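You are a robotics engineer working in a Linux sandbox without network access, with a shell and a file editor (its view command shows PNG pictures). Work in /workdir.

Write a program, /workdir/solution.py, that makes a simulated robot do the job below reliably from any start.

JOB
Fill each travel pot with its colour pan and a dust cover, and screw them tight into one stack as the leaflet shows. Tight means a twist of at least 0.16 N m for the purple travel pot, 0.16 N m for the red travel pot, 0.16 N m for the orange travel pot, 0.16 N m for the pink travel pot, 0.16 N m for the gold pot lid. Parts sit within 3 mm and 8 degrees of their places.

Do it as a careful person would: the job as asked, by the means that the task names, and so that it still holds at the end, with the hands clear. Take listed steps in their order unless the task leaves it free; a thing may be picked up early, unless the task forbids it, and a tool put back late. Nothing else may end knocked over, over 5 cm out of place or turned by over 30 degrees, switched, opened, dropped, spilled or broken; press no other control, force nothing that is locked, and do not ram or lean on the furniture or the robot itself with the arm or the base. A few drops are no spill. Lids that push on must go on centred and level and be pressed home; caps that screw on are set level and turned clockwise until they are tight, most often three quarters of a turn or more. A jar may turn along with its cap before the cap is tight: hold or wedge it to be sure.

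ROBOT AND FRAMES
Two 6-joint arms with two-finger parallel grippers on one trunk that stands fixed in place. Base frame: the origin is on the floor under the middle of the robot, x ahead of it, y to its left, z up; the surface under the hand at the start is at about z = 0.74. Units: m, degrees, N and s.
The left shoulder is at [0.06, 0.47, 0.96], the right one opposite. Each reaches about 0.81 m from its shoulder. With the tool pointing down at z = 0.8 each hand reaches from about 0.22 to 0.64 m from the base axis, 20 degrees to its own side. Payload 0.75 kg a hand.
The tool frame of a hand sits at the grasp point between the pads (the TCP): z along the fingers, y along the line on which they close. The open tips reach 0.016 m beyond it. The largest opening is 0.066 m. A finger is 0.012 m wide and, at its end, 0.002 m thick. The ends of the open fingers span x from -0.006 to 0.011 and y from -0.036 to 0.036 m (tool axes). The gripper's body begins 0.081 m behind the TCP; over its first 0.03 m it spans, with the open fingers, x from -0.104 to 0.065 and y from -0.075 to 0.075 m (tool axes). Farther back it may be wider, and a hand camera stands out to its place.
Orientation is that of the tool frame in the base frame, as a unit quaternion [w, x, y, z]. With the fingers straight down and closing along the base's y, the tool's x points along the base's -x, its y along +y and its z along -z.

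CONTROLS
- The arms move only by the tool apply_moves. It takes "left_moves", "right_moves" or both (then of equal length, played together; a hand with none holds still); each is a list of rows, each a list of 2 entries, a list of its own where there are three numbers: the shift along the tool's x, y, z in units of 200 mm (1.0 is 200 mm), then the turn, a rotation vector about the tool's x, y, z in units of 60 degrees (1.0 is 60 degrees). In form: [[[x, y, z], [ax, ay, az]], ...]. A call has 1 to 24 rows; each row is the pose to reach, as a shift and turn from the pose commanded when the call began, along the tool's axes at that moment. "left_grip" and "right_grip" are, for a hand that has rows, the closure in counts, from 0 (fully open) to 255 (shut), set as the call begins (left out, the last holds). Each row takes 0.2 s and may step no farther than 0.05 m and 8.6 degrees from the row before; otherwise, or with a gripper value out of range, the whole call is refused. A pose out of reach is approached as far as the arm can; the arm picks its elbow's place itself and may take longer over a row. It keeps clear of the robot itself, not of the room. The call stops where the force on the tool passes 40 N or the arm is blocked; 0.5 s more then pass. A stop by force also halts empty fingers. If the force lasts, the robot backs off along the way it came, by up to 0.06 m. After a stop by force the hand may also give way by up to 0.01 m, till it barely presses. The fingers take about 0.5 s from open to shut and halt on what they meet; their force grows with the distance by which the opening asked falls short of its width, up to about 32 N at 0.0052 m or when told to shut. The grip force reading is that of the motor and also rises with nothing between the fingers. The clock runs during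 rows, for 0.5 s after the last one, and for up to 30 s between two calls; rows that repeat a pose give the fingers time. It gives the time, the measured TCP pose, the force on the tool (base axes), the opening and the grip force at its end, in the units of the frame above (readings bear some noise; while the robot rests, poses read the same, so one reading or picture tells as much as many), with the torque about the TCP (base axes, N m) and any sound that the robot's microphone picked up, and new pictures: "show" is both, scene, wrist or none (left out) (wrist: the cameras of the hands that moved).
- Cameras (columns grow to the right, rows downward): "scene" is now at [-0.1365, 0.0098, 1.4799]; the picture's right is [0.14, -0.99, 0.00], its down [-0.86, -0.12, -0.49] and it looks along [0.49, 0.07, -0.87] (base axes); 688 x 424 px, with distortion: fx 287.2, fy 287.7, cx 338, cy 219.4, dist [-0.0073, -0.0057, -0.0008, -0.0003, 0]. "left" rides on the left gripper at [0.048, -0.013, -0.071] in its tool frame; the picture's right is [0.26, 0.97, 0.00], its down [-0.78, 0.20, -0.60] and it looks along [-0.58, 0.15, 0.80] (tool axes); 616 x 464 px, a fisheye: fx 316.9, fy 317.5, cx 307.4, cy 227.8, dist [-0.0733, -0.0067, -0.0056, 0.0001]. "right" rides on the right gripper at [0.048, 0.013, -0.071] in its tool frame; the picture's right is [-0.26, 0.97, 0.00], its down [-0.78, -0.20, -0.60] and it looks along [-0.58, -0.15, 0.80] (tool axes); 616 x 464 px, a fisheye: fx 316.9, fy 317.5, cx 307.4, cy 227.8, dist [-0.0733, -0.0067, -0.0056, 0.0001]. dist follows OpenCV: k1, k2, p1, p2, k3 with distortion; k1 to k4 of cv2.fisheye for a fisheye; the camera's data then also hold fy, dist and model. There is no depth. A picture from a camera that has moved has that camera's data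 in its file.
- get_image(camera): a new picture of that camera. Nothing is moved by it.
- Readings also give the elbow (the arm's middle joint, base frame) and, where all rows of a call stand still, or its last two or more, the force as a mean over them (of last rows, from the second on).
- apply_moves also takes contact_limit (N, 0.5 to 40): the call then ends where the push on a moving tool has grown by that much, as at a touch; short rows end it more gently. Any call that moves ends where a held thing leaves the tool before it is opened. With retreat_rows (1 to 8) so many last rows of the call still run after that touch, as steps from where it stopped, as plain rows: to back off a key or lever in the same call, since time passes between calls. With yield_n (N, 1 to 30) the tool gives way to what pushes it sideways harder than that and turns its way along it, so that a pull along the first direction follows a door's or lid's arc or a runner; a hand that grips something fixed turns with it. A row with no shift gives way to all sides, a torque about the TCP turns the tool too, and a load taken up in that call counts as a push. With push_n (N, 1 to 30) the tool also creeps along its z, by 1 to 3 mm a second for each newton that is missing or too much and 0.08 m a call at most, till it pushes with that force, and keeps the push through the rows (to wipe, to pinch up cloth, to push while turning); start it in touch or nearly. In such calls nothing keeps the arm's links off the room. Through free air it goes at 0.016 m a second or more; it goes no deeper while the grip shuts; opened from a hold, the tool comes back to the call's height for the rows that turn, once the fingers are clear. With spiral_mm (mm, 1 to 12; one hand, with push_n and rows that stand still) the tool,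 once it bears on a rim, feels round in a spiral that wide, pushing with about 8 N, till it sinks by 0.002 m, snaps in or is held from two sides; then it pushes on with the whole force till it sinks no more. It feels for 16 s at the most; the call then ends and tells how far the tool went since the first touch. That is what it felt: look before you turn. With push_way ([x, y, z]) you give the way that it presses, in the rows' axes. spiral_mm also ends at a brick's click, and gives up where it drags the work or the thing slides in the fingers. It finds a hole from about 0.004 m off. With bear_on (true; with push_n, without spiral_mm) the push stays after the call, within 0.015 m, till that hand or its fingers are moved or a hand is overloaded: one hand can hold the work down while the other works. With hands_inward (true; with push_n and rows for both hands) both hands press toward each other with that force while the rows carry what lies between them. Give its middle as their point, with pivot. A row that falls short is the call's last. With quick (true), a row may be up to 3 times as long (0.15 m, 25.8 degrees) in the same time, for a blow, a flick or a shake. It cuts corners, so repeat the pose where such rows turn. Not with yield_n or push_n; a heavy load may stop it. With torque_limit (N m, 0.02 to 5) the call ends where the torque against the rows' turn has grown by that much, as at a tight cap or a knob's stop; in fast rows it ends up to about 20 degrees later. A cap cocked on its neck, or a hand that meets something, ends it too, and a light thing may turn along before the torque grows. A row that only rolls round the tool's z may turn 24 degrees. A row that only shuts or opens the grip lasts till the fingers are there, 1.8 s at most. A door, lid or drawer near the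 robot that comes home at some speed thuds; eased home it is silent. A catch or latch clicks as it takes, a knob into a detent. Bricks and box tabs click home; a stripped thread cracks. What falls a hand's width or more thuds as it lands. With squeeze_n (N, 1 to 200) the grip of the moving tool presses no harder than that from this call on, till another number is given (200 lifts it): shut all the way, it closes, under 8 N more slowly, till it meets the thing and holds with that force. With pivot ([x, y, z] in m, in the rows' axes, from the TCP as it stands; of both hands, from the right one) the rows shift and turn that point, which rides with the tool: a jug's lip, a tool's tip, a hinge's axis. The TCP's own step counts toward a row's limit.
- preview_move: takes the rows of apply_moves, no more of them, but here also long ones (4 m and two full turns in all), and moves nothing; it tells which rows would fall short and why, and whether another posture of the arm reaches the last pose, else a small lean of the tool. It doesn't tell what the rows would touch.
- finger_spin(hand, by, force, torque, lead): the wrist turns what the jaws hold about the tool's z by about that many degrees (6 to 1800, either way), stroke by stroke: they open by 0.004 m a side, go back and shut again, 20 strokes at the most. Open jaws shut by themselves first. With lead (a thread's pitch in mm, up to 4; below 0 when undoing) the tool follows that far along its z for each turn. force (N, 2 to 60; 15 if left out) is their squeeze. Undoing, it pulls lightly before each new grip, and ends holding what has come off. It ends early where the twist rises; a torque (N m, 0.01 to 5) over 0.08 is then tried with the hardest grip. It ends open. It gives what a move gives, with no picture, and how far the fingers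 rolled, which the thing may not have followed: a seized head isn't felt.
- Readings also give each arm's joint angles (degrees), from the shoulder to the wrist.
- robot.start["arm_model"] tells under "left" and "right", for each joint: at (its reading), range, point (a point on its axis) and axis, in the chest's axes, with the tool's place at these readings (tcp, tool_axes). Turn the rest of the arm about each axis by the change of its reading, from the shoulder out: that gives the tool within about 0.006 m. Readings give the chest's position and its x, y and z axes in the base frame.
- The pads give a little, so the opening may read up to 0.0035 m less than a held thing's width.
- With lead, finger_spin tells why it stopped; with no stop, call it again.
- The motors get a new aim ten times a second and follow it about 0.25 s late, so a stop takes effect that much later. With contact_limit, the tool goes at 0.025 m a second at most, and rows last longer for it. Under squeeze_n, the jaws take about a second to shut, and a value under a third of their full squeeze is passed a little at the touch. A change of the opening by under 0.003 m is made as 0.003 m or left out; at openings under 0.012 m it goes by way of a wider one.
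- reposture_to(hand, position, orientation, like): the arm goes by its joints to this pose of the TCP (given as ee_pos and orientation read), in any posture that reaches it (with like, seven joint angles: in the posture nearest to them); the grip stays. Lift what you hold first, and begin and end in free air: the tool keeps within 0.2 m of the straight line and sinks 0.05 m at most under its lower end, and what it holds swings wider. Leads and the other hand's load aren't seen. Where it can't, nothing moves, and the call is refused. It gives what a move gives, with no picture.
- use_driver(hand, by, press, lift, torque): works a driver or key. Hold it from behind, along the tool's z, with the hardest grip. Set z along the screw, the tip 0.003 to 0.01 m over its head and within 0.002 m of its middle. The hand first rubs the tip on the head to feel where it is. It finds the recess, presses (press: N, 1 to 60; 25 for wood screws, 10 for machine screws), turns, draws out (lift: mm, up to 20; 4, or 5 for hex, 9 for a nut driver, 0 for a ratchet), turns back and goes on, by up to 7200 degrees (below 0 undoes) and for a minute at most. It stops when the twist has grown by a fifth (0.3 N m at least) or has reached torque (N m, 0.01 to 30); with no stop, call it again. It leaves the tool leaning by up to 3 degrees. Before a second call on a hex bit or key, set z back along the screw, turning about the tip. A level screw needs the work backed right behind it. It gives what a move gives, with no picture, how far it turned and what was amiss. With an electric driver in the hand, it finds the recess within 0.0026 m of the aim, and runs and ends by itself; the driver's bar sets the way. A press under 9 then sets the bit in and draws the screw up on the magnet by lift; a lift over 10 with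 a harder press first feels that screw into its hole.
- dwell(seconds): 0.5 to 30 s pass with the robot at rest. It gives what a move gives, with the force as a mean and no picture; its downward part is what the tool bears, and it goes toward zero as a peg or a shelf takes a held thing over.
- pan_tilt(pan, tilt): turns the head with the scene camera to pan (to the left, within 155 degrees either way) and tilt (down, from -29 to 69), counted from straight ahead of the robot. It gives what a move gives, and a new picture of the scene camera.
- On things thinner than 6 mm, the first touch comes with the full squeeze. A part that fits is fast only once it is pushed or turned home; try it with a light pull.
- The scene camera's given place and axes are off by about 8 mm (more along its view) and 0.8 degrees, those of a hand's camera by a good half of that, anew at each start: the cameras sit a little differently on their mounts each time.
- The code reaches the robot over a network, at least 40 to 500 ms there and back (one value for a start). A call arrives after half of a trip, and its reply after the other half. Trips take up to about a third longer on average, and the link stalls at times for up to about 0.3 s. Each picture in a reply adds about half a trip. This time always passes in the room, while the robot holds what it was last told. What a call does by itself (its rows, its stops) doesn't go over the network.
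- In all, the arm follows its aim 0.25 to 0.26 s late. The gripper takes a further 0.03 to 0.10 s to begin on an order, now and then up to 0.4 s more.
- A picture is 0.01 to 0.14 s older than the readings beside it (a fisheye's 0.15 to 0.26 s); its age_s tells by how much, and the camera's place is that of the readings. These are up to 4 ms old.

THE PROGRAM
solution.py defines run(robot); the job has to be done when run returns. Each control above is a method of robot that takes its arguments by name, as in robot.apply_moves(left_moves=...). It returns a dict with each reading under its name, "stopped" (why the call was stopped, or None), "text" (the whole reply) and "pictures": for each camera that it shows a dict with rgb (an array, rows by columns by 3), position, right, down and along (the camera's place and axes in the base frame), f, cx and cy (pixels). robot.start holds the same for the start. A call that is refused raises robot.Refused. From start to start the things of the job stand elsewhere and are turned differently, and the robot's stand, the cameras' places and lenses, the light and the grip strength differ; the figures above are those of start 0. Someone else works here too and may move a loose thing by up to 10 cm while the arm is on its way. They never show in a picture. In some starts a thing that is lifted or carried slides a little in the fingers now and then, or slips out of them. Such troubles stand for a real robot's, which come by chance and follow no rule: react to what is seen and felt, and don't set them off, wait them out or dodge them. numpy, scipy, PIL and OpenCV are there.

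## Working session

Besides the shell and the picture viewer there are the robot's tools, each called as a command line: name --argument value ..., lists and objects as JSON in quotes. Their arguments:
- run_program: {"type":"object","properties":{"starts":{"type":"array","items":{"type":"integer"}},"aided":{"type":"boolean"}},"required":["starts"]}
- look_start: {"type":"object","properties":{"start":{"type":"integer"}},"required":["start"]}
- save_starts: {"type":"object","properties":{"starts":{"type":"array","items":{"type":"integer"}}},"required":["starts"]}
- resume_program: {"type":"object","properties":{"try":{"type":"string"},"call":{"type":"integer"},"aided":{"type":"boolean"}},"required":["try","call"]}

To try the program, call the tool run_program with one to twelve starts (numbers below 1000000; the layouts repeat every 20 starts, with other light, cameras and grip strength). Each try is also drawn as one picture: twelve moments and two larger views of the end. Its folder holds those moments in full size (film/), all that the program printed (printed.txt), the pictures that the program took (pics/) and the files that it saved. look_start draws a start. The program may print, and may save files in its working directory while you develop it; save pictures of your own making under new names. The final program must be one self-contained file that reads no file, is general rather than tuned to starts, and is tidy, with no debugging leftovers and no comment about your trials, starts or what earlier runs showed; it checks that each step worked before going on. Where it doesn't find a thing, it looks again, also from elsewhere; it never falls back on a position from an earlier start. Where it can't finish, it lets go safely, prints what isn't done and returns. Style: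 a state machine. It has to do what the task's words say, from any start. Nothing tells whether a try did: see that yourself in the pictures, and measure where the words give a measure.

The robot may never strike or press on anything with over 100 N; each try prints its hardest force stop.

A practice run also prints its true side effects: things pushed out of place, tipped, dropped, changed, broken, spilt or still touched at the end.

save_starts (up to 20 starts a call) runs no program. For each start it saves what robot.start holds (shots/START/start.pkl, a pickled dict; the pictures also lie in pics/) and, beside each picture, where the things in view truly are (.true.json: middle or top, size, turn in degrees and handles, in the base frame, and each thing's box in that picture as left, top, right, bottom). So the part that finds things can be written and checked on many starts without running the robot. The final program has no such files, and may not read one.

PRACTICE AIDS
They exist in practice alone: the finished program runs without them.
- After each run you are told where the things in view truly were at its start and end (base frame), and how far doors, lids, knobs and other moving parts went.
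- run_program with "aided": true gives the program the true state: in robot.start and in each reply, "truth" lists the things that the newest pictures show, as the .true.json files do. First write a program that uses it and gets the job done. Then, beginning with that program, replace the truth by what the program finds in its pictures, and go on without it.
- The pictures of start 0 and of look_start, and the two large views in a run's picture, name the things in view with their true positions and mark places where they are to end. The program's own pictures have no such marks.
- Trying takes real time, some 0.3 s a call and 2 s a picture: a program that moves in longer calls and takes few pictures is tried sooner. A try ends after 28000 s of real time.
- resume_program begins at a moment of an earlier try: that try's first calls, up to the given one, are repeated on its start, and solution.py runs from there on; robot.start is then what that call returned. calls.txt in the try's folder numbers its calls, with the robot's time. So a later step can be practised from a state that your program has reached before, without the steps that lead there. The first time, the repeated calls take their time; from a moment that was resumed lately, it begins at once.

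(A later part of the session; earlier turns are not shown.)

```bash
cd /workdir && ls && wc -l src/* && cat mk.sh && cat src/b_view.py
```

```text
dev
mk.sh
pics
runs
shots
solution.py
src
src_v0
src_v1
src_v2
src_v3
src_v4
start0
view
  301 src/a_arm.py
  323 src/b_view.py
  220 src/c_bench.py
  564 src/d_job.py
 1408 total
#!/bin/sh
cd /workdir; cat src/a_*.py src/b_*.py src/c_*.py src/d_*.py "$@" > solution.py; python3 -c "import ast;ast.parse(open('solution.py').read())"; wc -l solution.py


HUES = {"purple": (-100, -42), "pink": (-42, -6), "red": (-6, 10), "orange": (10, 29)}
WOOD = np.array([200.0, 160.0, 115.0])

# One finger in the tool frame as x, y beyond its inner face, z.
FINGER_EDGES = MM * np.array([[[-2.14, 0.09, 14.2], [-27.22, 7.09, -55.9]], [[4.98, -0.14, 16.1], [-4.19, 0.13, 15.8]],
                              [[8.83, 3.4, 13.3], [15.36, 17.46, -19.1]]])
FINGER_OUTLINE = MM * np.array([[-4.5, 0, 16], [7, 0, 16.5], [9, 3.4, 13.3], [15.4, 17.5, -19], [18, 23, -33], [19, 41, -34],
                                [21, 44, -47], [5, 60, -80], [-33, 8, -72]])


def circle(radius, height, count):
    angle = np.arange(count) * 2 * np.pi / count
    return np.stack([radius * np.cos(angle), radius * np.sin(angle), np.full(count, height)], axis=1)


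def sample(image, pixels):
    if pixels.ndim == 2:
        return sample(image, pixels[None])[0]
    return cv2.remap(image, pixels.astype(np.float32), None, cv2.INTER_LINEAR)


def greyness(rgb):
    return 200 * rgb.min(axis=-1) / (rgb.max(axis=-1) + 10)


def wooden(hue, saturation, value):
    return (abs(hue - 32) < 7) & (abs(saturation - 0.42) < 0.14) & (value > 0.4)


def lattice(span, way, other_span, other_way, step=0.0008):
    a, b = np.meshgrid(np.arange(-span, span, step), np.arange(-other_span, other_span, step))
    return np.outer(a, way) + np.outer(b, other_way)


def upright(axis):
    """A frame whose third axis is the given one."""
    side = unit(cross(axis, np.array([1.0, 0, 0])))
    return np.array([cross(side, axis), side, axis]).T


class Shape:
    """A round part in mm: its solid rings (inner and outer radius, bottom, top), the circles that show as edges
    (radius, height, and +1, -1 or 0 for the near, the far or both sides), circles that lie on its paint, and its
    grip (width, height of the fingertips, and how far above them the pads bear). Slack is how far glare may shift its edges."""

    def __init__(self, solids, edges, paint, grip, metal_rim=False, slack=0.3):
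        self.width, self.tips, self.bearing = MM * np.array(grip)
        self.opening = min(self.width + 0.016, OPEN)
        self.solids = MM * np.array(solids)
        self.edges = [(MM * radius, MM * height, side) for radius, height, side in edges]
        self.paint = np.vstack([circle(MM * radius, MM * height, 32) for radius, height in paint])
        self.metal_rim, self.slack = metal_rim, MM * slack
        self.radius, self.height = self.solids[:, 1].max(), self.solids[:, 3].max()

    def visible(self, points, eye):
        along = points[:, None] + unit(eye - points)[:, None] * np.arange(1, 45)[:, None] * MM
        radial, height = np.hypot(along[..., 0], along[..., 1]), along[..., 2]
        hidden = [(radial > a) & (radial < b) & (height > c) & (height < d) for a, b, c, d in self.solids]
        return ~np.any(hidden, axis=(0, 2))

    def outline(self, eye, count):
        points = np.vstack([circle(radius, height, count) for radius, height, _ in self.edges])
        sides = np.repeat([side for _, _, side in self.edges], count)
        facing = (unit(points[:, :2]) * unit(eye - points)[:, :2]).sum(axis=1)
        return points[self.visible(points, eye) & (sides * facing >= 0.1 * abs(sides))]


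def pot(inside=((19.25, 31.3, 0),), paint=((20.5, 31.3), (24.45, 8), (24.45, 16)), below=0.0):
    """The shape of a pot, on top of so many mm of other pots."""
    edges = [*inside, (21.8, 31.3, -1), (24.9, 24.5, -1), (24.9, 0, 1)]
    return Shape([(0, 24.9, 0, below + 24.5), (19.25, 21.8, 0, below + 31.3)], [(r, below + z, side) for r, z, side in edges],
                 [(r, below + z) for r, z in paint], (49.8, below + 4, 12))


POT = pot()
BALM = pot([(19.0, 26.5, -1), (19.25, 31.3, 1)], [(21.8, 28), (23, 24.6), (24.45, 16)])
SHOULDER = Shape([(0, 24.9, 0, 24.5)], [(24.9, 24.5, 0)], [(23, 24.6)], (49.8, 4, 12))
PAN = Shape([(0, 18, 0, 10.5)], [(17.6, 10.5, 0)], [(14, 10.5)], (36, 5, 4), metal_rim=True)
COVER = Shape([(0, 18.55, 0, 1), (0, 6, 0, 10)], [(18.55, 1, 0)], [(15, 1)], (11, 3.5, 4))
LID = Shape([(0, 25, 0, 11), (0, 23, 0, 13)], [(24.5, 12.3, -1), (23.1, 13, 1), (24.9, 0, 1)], [(21, 13), (10, 13)], (50, 3, 6), slack=0.6)


class Fit:
    """Where a picture shows a part: the middle of its foot, its axis and how well its edges agree."""

    def __init__(self, view, shape, place, axis, support, information):
        self.view, self.shape, self.place, self.axis, self.support = view, shape, place, axis, support
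        position, turn = view.camera()
        self.name, self.seen = None, turn.T @ (place - position)
        way, distance = unit(self.seen), np.linalg.norm(self.seen)
        pixel = distance / view.focal[0]
        spread = np.linalg.inv(turn.T @ information @ turn + np.eye(3) / 0.05 ** 2) + (0.25 * pixel) ** 2 * np.eye(3)
        spread += (0.35 * pixel * distance / shape.radius) ** 2 * np.outer(way, way)
        self.weight = np.linalg.cholesky(np.linalg.inv(spread)).T


class View:
    """A picture of a hand's camera with the joint angles at which it was taken."""

    def __init__(self, hand):
        picture = hand.reply["pictures"][hand.name]
        self.hand, self.q, self.width = hand, hand.q.copy(), hand.width
        self.focal = np.array([picture["f"], picture["fy"]])
        self.centre = np.array([picture["cx"] + 0.9, picture["cy"] + 0.3])
        self.dist = picture["dist"]
        self.image = cv2.GaussianBlur(picture["rgb"].astype(np.float32), (0, 0), 0.7)
        hue, saturation, value = cv2.split(cv2.cvtColor(self.image / 255, cv2.COLOR_RGB2HSV))
        wood = (abs(hue - 32) < 9) & (abs(saturation - 0.38) < 0.16) & (value > 0.45)
        self.gain = WOOD / np.median(self.image[wood], axis=0) if wood.sum() > 3000 else np.ones(3)
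        self.mask_fingers()

    def camera(self):
        (p, r), (offset, turn) = self.hand.pose(self.q), self.hand.mount()
        return p + r @ offset, r @ turn

    def pixels(self, points, camera=None):
        position, turn = camera or self.camera()
        local = (points - position) @ turn
        radial = np.hypot(local[..., 0], local[..., 1]) + 1e-12
        angle = np.minimum(np.arctan2(radial, local[..., 2]), 1.35)
        bent = angle * np.polyval(np.r_[self.dist[::-1], 1], angle * angle)
        return local[..., :2] * (bent / radial)[..., None] * self.focal + self.centre

    def finger_points(self, points):
        moved = points + [0, self.width / 2, 0]
        return np.array([moved, moved * [1, -1, 1]])

    def mask_fingers(self):
        mask = np.zeros(self.image.shape[:2], np.uint8)
        cv2.circle(mask, tuple(self.centre.astype(int).tolist()), 300, 1, -1)
        share = np.linspace(0, 1, 8)[:, None]
        ring = FINGER_OUTLINE[:, None] * (1 - share) + np.roll(FINGER_OUTLINE, -1, axis=0)[:, None] * share
        for finger in self.finger_points(ring.reshape(-1, 3)):
            cv2.fillPoly(mask, [np.round(self.pixels(finger, self.hand.mount())).astype(np.int32)], 0)
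        self.mask = cv2.erode(mask, np.ones((9, 9)), borderValue=0).astype(np.float32)

    def shows(self, pixels):
        return sample(self.mask, pixels) > 0.99

    def colours(self, rgb):
        """Hue, saturation and value with the table's wood as the reference for cast and exposure."""
        hsv = cv2.cvtColor(np.float32(rgb * self.gain / 255).reshape(-1, 1, 3), cv2.COLOR_RGB2HSV).reshape(np.shape(rgb))
        return (hsv[..., 0] + 120) % 360 - 120, hsv[..., 1], hsv[..., 2]

    def normals(self, points, tangents, camera):
        pixels = self.pixels(points, camera)
        along = unit(self.pixels(points + 1e-4 * tangents, camera) - pixels)
        return pixels, along[:, ::-1] * [-1, 1]

    def edges(self, pixels, normals, reach, ridge=False):
        """Offset along each normal to the nearest strong edge or grey line, and its strength."""
        steps = np.arange(-reach - 1, reach + 1.01, 0.5)
        lines = sample(self.image, pixels[:, None] + normals[:, None] * steps[:, None])
        if ridge:
            grey = greyness(lines)
            response = 2 * grey[:, 2:-2] - 0.5 * (grey[:, :-4] + grey[:, 4:])
            response = (response - response.min(axis=1, keepdims=True)) / 2
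        else:
            response = np.linalg.norm(lines[:, 3:-1] - lines[:, 1:-3], axis=2)
        steps = steps[2:-2]
        before, middle, after = response[:, :-2], response[:, 1:-1], response[:, 2:]
        peaks = middle * (middle >= before) * (middle >= after)
        best = np.arange(len(pixels)), np.argmax(peaks * np.exp(-0.5 * (steps[1:-1] / reach) ** 2), axis=1)
        bend = np.minimum(before[best] - 2 * middle[best] + after[best], -1e-6)
        return steps[1:-1][best[1]] + 0.25 * np.clip((before[best] - after[best]) / bend, -1, 1), peaks[best]

    def fit(self, shape, place, axis=UP, spread=(0.01, 0.01, 0.003), lean=1e-4):
        """Fits a part's edges, starting from a guess that is good to the given spread and lean."""
        camera, frame = self.camera(), upright(axis)
        distance = np.linalg.norm(place - camera[0])
        count, slack = int(np.clip(9 / distance, 28, 90)), max(0.9, shape.slack * self.focal[0] / distance)
        prior = np.diag(1 / np.r_[spread, lean, lean] ** 2)
        state = np.zeros(5)
        for reach in (3, 2, 2):
            turn, foot = rot(frame[:, :2] @ state[3:]) @ frame, place + state[:3]
            local = shape.outline(turn.T @ (camera[0] - foot), count)
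            arms = local @ turn.T
            pixels, normals = self.normals(foot + arms, unit(cross(turn[:, 2], arms)), camera)
            offsets, strengths = self.edges(pixels, normals, reach, shape.metal_rim)
            shown = self.shows(pixels)
            if shown.mean() < 0.3:
                return None
            slope = np.stack([((self.pixels(foot + arms + step, camera) - pixels) * normals).sum(axis=1) / 1e-5
                              for step in 1e-5 * np.eye(3)], axis=1)
            jac = np.hstack([slope, cross(arms, slope) @ frame[:, :2]])
            found, step = shown & (strengths > 4), np.zeros(5)
            for scale in (reach, reach / 2, reach / 4, reach / 4):
                weights = found / (1 + ((offsets - jac @ step) / scale) ** 2) / 0.7 ** 2
                normal = jac.T @ (jac * weights[:, None])
                step = np.linalg.solve(normal + prior, jac.T @ (weights * offsets) - prior @ state)
            state += step
        support = (found & (abs(offsets - jac @ step) < slack)).sum() / max(shown.sum(), 0.6 * len(shown))
        return Fit(self, shape, place + state[:3], rot(frame[:, :2] @ state[3:]) @ axis, support, normal[:3, :3])

    def search(self, shape, place, shifts, axis=UP):
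        """Tries a part at shifted places, and gives the one where its outline lies best on the picture's edges."""
        camera, frame = self.camera(), upright(axis)
        arms = shape.outline(frame.T @ (camera[0] - place), 36) @ frame.T
        normals = 1.5 * self.normals(place + arms, unit(cross(axis, arms)), camera)[1]
        pixels = self.pixels(place + shifts[:, None] + arms, camera)
        outside, inside, shown = sample(self.image, pixels + normals), sample(self.image, pixels - normals), self.shows(pixels)
        if shape.metal_rim:
            contrast = 2 * greyness(sample(self.image, pixels)) - greyness(outside) - greyness(inside)
        else:
            contrast = np.linalg.norm(outside - inside, axis=2)
        scores = (np.clip(contrast, 0, 40) * shown).sum(axis=1) / np.maximum(shown.sum(axis=1), 0.6 * len(arms))
        return place + shifts[scores.argmax()]

    def locate(self, shape, place, span, height_spread=0.0015):
        """Fits an upright part that stands within a span of a place."""
        place = self.search(shape, place, lattice(span, np.eye(3)[0], span, np.eye(3)[1]))
        return self.fit(shape, place, spread=(0.003, 0.003, height_spread))

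    def hide(self, load):
        """Takes a held part out of the picture."""
        position, turn = self.hand.pose(self.q)
        points = np.vstack([circle(outer + 0.0015, height, 24) for _, outer, *heights in load.part.shape.solids for height in heights])
        points = position + (load.foot + points @ upright(load.axis).T) @ turn.T
        cv2.fillConvexPoly(self.mask, cv2.convexHull(np.int32(self.pixels(points))), 0)

    def keep_within(self, points):
        inside = cv2.fillConvexPoly(np.zeros_like(self.mask), np.int32(np.round(self.pixels(points))), 1)
        self.mask *= inside

    def paint(self, shape, place, points):
        """Hue, saturation and value at those points of a part that can be seen."""
        pixels = self.pixels(place + points)
        seen = shape.visible(points, self.camera()[0] - place) & self.shows(pixels)
        return [channel[seen] for channel in self.colours(sample(self.image, pixels))]

    def name_of(self, shape, place):
        """The part that a shape standing at this place would be by its colours, if any."""
        hue, saturation, value = self.paint(shape, place, shape.paint)
        if len(hue) < 14:
            return None
        if shape is LID:
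            matches = {"lid": ((hue > 37) & (hue < 70) & (value > 0.55)) | ((saturation < 0.25) & (value > 0.8))}
        elif shape is COVER:
            shaded = place[2] > TABLE + 0.02
            matches = {"cover": (saturation < 0.2 + 0.04 * shaded) & (value > 0.55 - 0.2 * shaded)}
        elif shape is BALM:
            middle = self.paint(shape, place, circle(0.007, 0.029, 12))[2]
            matches = {"black pot": (value < 0.5) & (saturation < 0.6) & (middle.sum() > 0.7 * len(middle))}
        else:
            typical = np.percentile(hue[:16], 30) + 25 * min(np.median(saturation) - 0.5, 0)
            matches = {colour + (" pan" if shape is PAN else " pot"):
                       (abs(hue - typical) < 45) & (saturation > np.interp(hue, (10, 20, 26), (0.16, 0.3, 0.52)))
                       & ~wooden(hue, saturation, value) for colour, (low, high) in HUES.items() if low <= typical < high}
        return next((name for name, match in matches.items() if match.mean() > 0.75), None)

    def on_wood(self, shape, place):
        around = wooden(*self.paint(shape, place, circle(shape.radius + 0.006, 0, 32)))
        return len(around) >= 8 and around.mean() >= 0.4

    def detect(self, shapes=(POT, BALM, PAN, COVER, LID), height_spread=0.002):
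        """Finds the parts that stand on the table by their round tops, seen from straight above."""
        position = self.camera()[0]
        cell, level = 0.0015, TABLE + 0.015
        half = min(1.3 * (position[2] - level), 0.36)
        span = np.arange(-half, half, cell)
        grid = np.dstack([*np.meshgrid(position[0] + span, position[1] + span), np.full((len(span),) * 2, level)])
        pixels = self.pixels(grid)
        usable = np.float32(self.shows(pixels) & (np.hypot(span, span[:, None]) < half))
        plan = sample(self.image, pixels)
        gx, gy = cv2.Sobel(plan, -1, 1, 0) / 8, cv2.Sobel(plan, -1, 0, 1) / 8
        norm = usable / ((gx * gx + gy * gy).sum(axis=2) + 6.0 ** 2)
        fields = (gx * gx - gy * gy).sum(axis=2) * norm, 2 * (gx * gy).sum(axis=2) * norm
        rows, columns = np.mgrid[-24:25, -24:25]
        angle, fits = 2 * np.arctan2(rows, columns), []
        for shape in shapes:
            radius, height, _ = shape.edges[0]
            scale = (position[2] - level) / (position[2] - TABLE - height)
            ring = np.exp(-0.5 * ((np.hypot(rows, columns) - radius * scale / cell) / 0.8) ** 2)
            ring /= ring.sum()
            score = cv2.filter2D(fields[0], -1, ring * np.cos(angle)) + cv2.filter2D(fields[1], -1, ring * np.sin(angle))
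            score /= np.maximum(cv2.filter2D(usable, -1, ring), 0.7)
            for top in grid[(score > 0.3) & (score == cv2.dilate(score, np.ones((13, 13))))]:
                place = position + (top - position) / scale - UP * height
                fit = self.name_of(shape, place) and self.on_wood(shape, place) and self.fit(shape, place, spread=(0.01, 0.01, height_spread))
                if fit and fit.support > 0.6:
                    fit.name = self.name_of(shape, fit.place)
                    fits += [fit] * bool(fit.name)
        kept = []
        for fit in sorted(fits, key=lambda f: -f.support - f.shape.radius / 0.02):
            if all(np.linalg.norm(fit.place - other.place) > 0.03 for other in kept):
                kept.append(fit)
        return kept


def fit_mount(hand, views):
    """Finds how the camera sits on the hand from the edges of the fingers."""
    share = [np.linspace(0, 1, count)[:, None] for count in (14, 5, 12)]
    points = np.vstack([a + (b - a) * t for (a, b), t in zip(FINGER_EDGES, share)])
    ahead = np.vstack([a + (b - a) * (t + 0.01) for (a, b), t in zip(FINGER_EDGES, share)])
    view = views[0]
    points, ahead = view.finger_points(points).reshape(-1, 3), view.finger_points(ahead).reshape(-1, 3)
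    tangents = unit(ahead - points)
    grey = np.minimum(np.max([v.image.max(axis=2) for v in views], axis=0), 130)
    pixels, normals = view.normals(points, tangents, hand.nominal_mount)
    middles = view.pixels(view.finger_points(FINGER_EDGES.mean(axis=(0, 1))), hand.nominal_mount)
    outward = normals * np.sign(((pixels - np.repeat(middles, len(points) // 2, axis=0)) * normals).sum(axis=1))[:, None]
    shifts = MM * np.mgrid[-12:13:1.5, -12:13:1.5, -12:13:1.5].reshape(3, -1).T
    trials = view.pixels(points - shifts[:, None], hand.nominal_mount)
    contrast = (sample(grey, trials + 3 * outward) - sample(grey, trials - 3 * outward)).mean(axis=1)
    error = np.r_[shifts[contrast.argmax()], 0, 0, 0]
    expected, prior = np.array([0, 0, 0, -0.006, -0.002, 0]), np.diag(1 / np.repeat([0.004, 0.005], 3) ** 2)
    for reach in (6, 4, 3, 3):
        pixels, normals = view.normals(points, tangents, hand.mount(error))
        found = np.array([v.edges(pixels, normals, reach) for v in views])
        offsets = np.array([np.median(o[s >= np.median(s)]) for o, s in found.transpose(2, 1, 0)])
        jac = np.stack([((view.pixels(points, hand.mount(error + step)) - pixels) * normals).sum(axis=1) / 1e-6
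                        for step in 1e-6 * np.eye(6)], axis=1)
        step = np.zeros(6)
        for scale in (reach, reach / 3, reach / 6):
            weights = 1 / (1 + ((offsets - jac @ step) / scale) ** 2) / 0.6 ** 2
            normal = jac.T @ (jac * weights[:, None]) + prior
            step = np.linalg.solve(normal, jac.T @ (weights * offsets) - prior @ (error - expected))
        error += step
    hand.error[9:], hand.finger_fit = error, (error, normal)
    for v in views:
        v.mask_fingers()
```

```bash
cd /workdir && cat src/c_bench.py
```

```text
TILTS = (0, 8, 15, 21, 27, 33, 39, 45)


def group(fits, radius):
    """Groups the sightings of the same part."""
    groups = []
    for fit in sorted(fits, key=lambda f: -f.support):
        for members in groups:
            if members[0].name == fit.name and np.linalg.norm((members[0].place - fit.place)[:2]) < radius:
                members.append(fit)
                break
        else:
            groups.append([fit])
    return groups


def calibrate(hands, groups, scales):
    """Adjusts the joint offsets, base shift and camera mount of both arms until all sightings of each part agree.
    Each picture may be off a little on its own."""
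    views = list(dict.fromkeys(fit.view for members in groups for fit in members))
    first_place, first_view = 30, 30 + 2 * len(groups)
    spread = np.r_[np.tile(np.r_[DEG * np.array([2, 2, 2, 4, 3, 4]), [0.003] * 3, np.ones(6)], 2), np.ones(2 * len(groups)),
                   np.tile(np.repeat([0.0003, 0.0014], 3), len(views))]
    state = np.r_[hands[0].error, hands[1].error, np.ravel([np.median([f.place[:2] for f in g], axis=0) for g in groups]),
                  np.zeros(6 * len(views))]
    expected, prior = np.zeros(len(state)), np.diag(1 / spread ** 2)
    expected[first_place:first_view] = state[first_place:first_view]
    for k, hand in enumerate(hands):
        mount = slice(15 * k + 9, 15 * k + 15)
        expected[mount], prior[mount, mount] = hand.finger_fit
    for scale in scales:
        normal, gradient = prior.copy(), prior @ (state - expected)
        frames = {view: (view.camera(), view.hand.chain(view.q + view.hand.error[:6])) for view in views}
        for number, members in enumerate(groups):
            spot = first_place + 2 * number + np.arange(2)
            place = np.r_[state[spot], TABLE]
            for fit in members:
                (position, turn), (_, tool, axes, points) = frames[fit.view]
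                own = first_view + 6 * views.index(fit.view) + np.arange(6)
                line = place - position
                loose = np.vstack([np.eye(3), cross(np.eye(3), line)]).T
                moves = np.vstack([cross(axes, place - points - fit.view.hand.error[6:9]), np.eye(3), tool.T, cross(tool.T, line)]).T
                jac = fit.weight @ turn.T @ np.hstack([-moves, np.eye(3)[:, :2], -loose])
                miss = fit.weight @ (turn.T @ (line - loose @ state[own]) - fit.seen)
                columns = np.r_[15 * hands.index(fit.view.hand) + np.arange(15), spot, own]
                weight = 1 / (1 + miss @ miss / scale ** 2)
                normal[np.ix_(columns, columns)] += weight * jac.T @ jac
                gradient[columns] += weight * jac.T @ miss
        state -= np.linalg.solve(normal, gradient)
        hands[0].error, hands[1].error = state[:15].copy(), state[15:30].copy()


class Part:
    def __init__(self, name, shape, place, height=None):
        self.name, self.shape, self.place, self.height = name, shape, place, height or shape.height


class Load:
    """A part in a hand: its foot and its axis in the tool frame."""

    def __init__(self, hand, part, foot):
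        position, turn = hand.pose()
        self.hand, self.part, self.foot, self.axis = hand, part, turn.T @ (foot - position), turn.T @ UP

    def place(self):
        position, turn = self.hand.pose()
        return position + turn @ self.foot

    def tilt(self):
        """The tilt of the hand at which the part is level; one too slight to be told by a picture is none."""
        tilt = np.arctan2(-self.axis[0], -self.axis[2]) / DEG
        return tilt * (abs(tilt) > 1.5)

    def balls(self):
        ring = np.vstack([circle(self.part.shape.radius - 0.005, 0.005, 10), [0, 0, 0.005]])
        return np.c_[self.foot + ring @ upright(self.axis).T, np.full(len(ring), 0.005)]


class Bench:
    """The loose parts, the bare wood, and the room that all other things leave. Wherever a picture shows wood,
    the line of sight is free."""

    CORNER, CELL = np.array([0.1, -0.7, TABLE]), np.array([0.005, 0.005, 0.01])

    def __init__(self, views, parts):
        self.parts = parts
        cells = self.CORNER + self.CELL * np.moveaxis(np.mgrid[:160, :280, :1], 0, -1)[:, :, 0]
        heights = np.full(cells.shape[:2], 0.13)
        for view in views:
            wood = cv2.erode(np.float32(wooden(*view.colours(view.image))) * view.mask, np.ones((3, 3)))
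            for level in np.arange(0, 0.13, 0.01):
                heights[(sample(wood, view.pixels(cells + level * UP)) > 0.99) & (heights > level)] = level
        for part in parts:
            heights[apart(cells, part.place) < part.shape.radius + 0.012] = 0
        heights = ndimage.grey_opening(heights, size=(3, 3))
        near, right = np.min([part.place[:2] for part in parts], axis=0)
        left = cells[0, (heights[cells[:, 0, 0] > near] == 0).sum(axis=0) > 30, 1].max()
        standing = ndimage.distance_transform_edt(heights == 0) * self.CELL[0] > 0.034
        standing &= (cells[..., 0] > near) & (cells[..., 1] > right - 0.03) & (cells[..., 1] < left)
        self.spots = cells[::2, ::2][standing[::2, ::2]]
        heights[(cells[..., 0] < near - 0.02) | (cells[..., 1] > left - 0.01)] = 0
        blobs, _ = ndimage.label(heights > 0.125)
        leaflets = ndimage.binary_dilation((blobs > 0) & (np.bincount(blobs.ravel())[blobs] > 400), iterations=4) & (heights > 0)
        heights[leaflets] = np.minimum(1.4 * self.CELL[0] * np.cumsum(leaflets, axis=0), 0.23)[leaflets]
        heights[cells[..., 0] < 0.175] = 0.1
        self.heights = heights
        self.field = ndimage.distance_transform_edt(np.arange(32) * self.CELL[2] >= heights[..., None], sampling=self.CELL)

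    def named(self, name):
        return [part for part in self.parts if part.name == name]

    def others(self, *parts):
        return [part for part in self.parts if part not in parts]

    def room(self, hand, stances, width, parts):
        """How far the hand keeps from the surroundings and the given parts."""
        points, radii = hand.balls(stances, width)
        gaps = ndimage.map_coordinates(self.field, np.moveaxis((points - self.CORNER) / self.CELL, -1, 0), order=1, mode="nearest")
        for part in parts:
            beside, above = apart(points, part.place) - part.shape.radius, points[..., 2] - TABLE - part.height
            gaps = np.minimum(gaps, np.hypot(np.maximum(beside, 0), np.maximum(above, 0)))
        return (gaps - radii).min(axis=-1)

    def sightings(self, view, stack):
        """What a picture shows on the table, apart from the stack and what it hides."""
        eye, found = view.camera()[0], []
        for fit in view.detect():
            line = fit.place + fit.shape.height * UP + np.linspace(0, 1, 60)[:, None] * (eye - fit.place - fit.shape.height * UP)
            if not (stack and ((apart(line, stack.place) < 0.03) & (line[:, 2] < TABLE + stack.height + 0.015)).any()):
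                found.append(fit)
        return found

    def route(self, hand, goal, parts):
        """The lowest arch to a stance that keeps clear of everything."""
        share = (1 - np.cos(np.linspace(0, np.pi, 41)))[:, None] / 2
        line = hand.stance() * (1 - share) + goal * share
        best = -np.inf, None
        for height in np.arange(0, 0.2, 0.01):
            path = hand.drawn_in(line + RISE * height * np.sin(np.pi * share).clip(0) ** 0.35)
            room = self.room(hand, path, hand.width if hand.load else OPEN, parts)
            ends = [room[end] + 0.2 * np.linalg.norm(path[:, :3] - path[end, :3], axis=1) for end in (0, -1)]
            spare = (room - np.minimum(np.minimum(*ends), 0.015)).min()
            if spare > best[0]:
                best = spare, path[1:]
            if spare > -0.002:
                break
        return best[1]

    def grasp(self, hand, shape, place, tilt, parts):
        """Cost and stance of the best grip on a part at a place with a given tilt."""
        swings = np.arange(-150.0, 151, 10)
        stances = gripping(hand, shape, place, swings, tilt)
        usable = hand.reaches(stances) & hand.reaches(stances + HOVER * RISE)
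        if not usable.any():
            return np.inf, None
        stances = stances[usable]
        column = stances[:, None] + RISE * HOVER * np.array([[0], [0.4]])
        room = np.minimum(self.room(hand, column, shape.opening, parts).min(axis=1), self.room(hand, stances + HOVER * RISE, OPEN, parts))
        costs = tilt / 25 + abs(stances[:, 3]) / 400 + hand.strain(stances) + (np.maximum(0.014 - room, 0) / 0.007) ** 2
        for k in np.argsort(costs)[:4]:
            if room[k] > 0.002 and hand.can_take(stances[k]):
                return costs[k], stances[k]
        return np.inf, None

    def best_grasp(self, hands, shape, place, parts, tilts=TILTS):
        return min((self.grasp(hand, shape, place, tilt, parts) for hand in hands for tilt in tilts), key=lambda option: option[0])

    def plan_move(self, hands, part, spots, costs, further=lambda spot: 0):
        """The cheapest way to carry a part to one of the spots: hand, grip, spot and the swing there."""
        others, best = self.others(part), (np.inf, None)
        for hand in hands:
            for tilt in TILTS:
                cost, stance = self.grasp(hand, part.shape, part.place, tilt, others)
                least, options = cost + costs + hand.strain(gripping(hand, part.shape, spots, 0, tilt)), 0
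                for k in np.argsort(least)[::5]:
                    if least[k] >= best[0] or options == 8:
                        break
                    more, there = self.grasp(hand, part.shape, spots[k], tilt, others)
                    if more < np.inf:
                        total, options = cost + costs[k] + more + further(spots[k]), options + 1
                        if total < best[0]:
                            best = total, (hand, stance, spots[k], there[3])
        return best[1]

    def rest_for(self, hand, site):
        """A spot near the hand where it can put its load down, and the swing there."""
        part = hand.load.part
        spots, costs = self.free_spots(part, site)
        costs += 5 * apart(spots, hand.stance()) + 4 * apart(spots, hand.shoulder)
        for spot in spots[np.argsort(costs)][::3]:
            cost, stance = self.grasp(hand, part.shape, spot, np.clip(hand.load.tilt(), -15, 45), self.others(part))
            if cost < 4:
                return spot, stance[3]
        raise Trouble("no place to put the %s down" % part.name)

    def free_spots(self, part, site):
        """Spots where a part can stand clear of the site, with a cost for distance and crowding."""
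        gaps = np.min([apart(self.spots, other.place) - other.shape.radius for other in self.others(part)], axis=0) - part.shape.radius
        free = (gaps > 0.016) & (apart(self.spots, site) > 0.1)
        return self.spots[free], 3 * apart(self.spots[free], part.place) + 25 * np.maximum(0.04 - gaps[free], 0)

    def hold_height(self, hand, place, parts, lowest=0.0):
        """The lowest height at which a level hand gets at the stack."""
        for height in np.arange(max(lowest, TABLE + 0.08), TABLE + 0.125, 0.005):
            way = hand.way_out(holding(hand, place, height))
            if self.room(hand, way, OPEN, parts).min() > 0.006 and all(map(hand.can_take, way)):
                return height
        return np.inf


def gripping(hand, shape, foot, swing, tilt):
    height = shape.tips + shape.bearing * np.cos(tilt * DEG) + 0.004 * np.sin(tilt * DEG)
    return hand.bringing(np.array([0, 0, 0.016 - shape.bearing]), foot + height * UP, swing, tilt)


def holding(hand, place, height):
    """The stance in which a level hand holds the stack."""
    return hand.bringing(np.array([0, 0, 0.005]), np.r_[place[:2], height], 0, 90)
```

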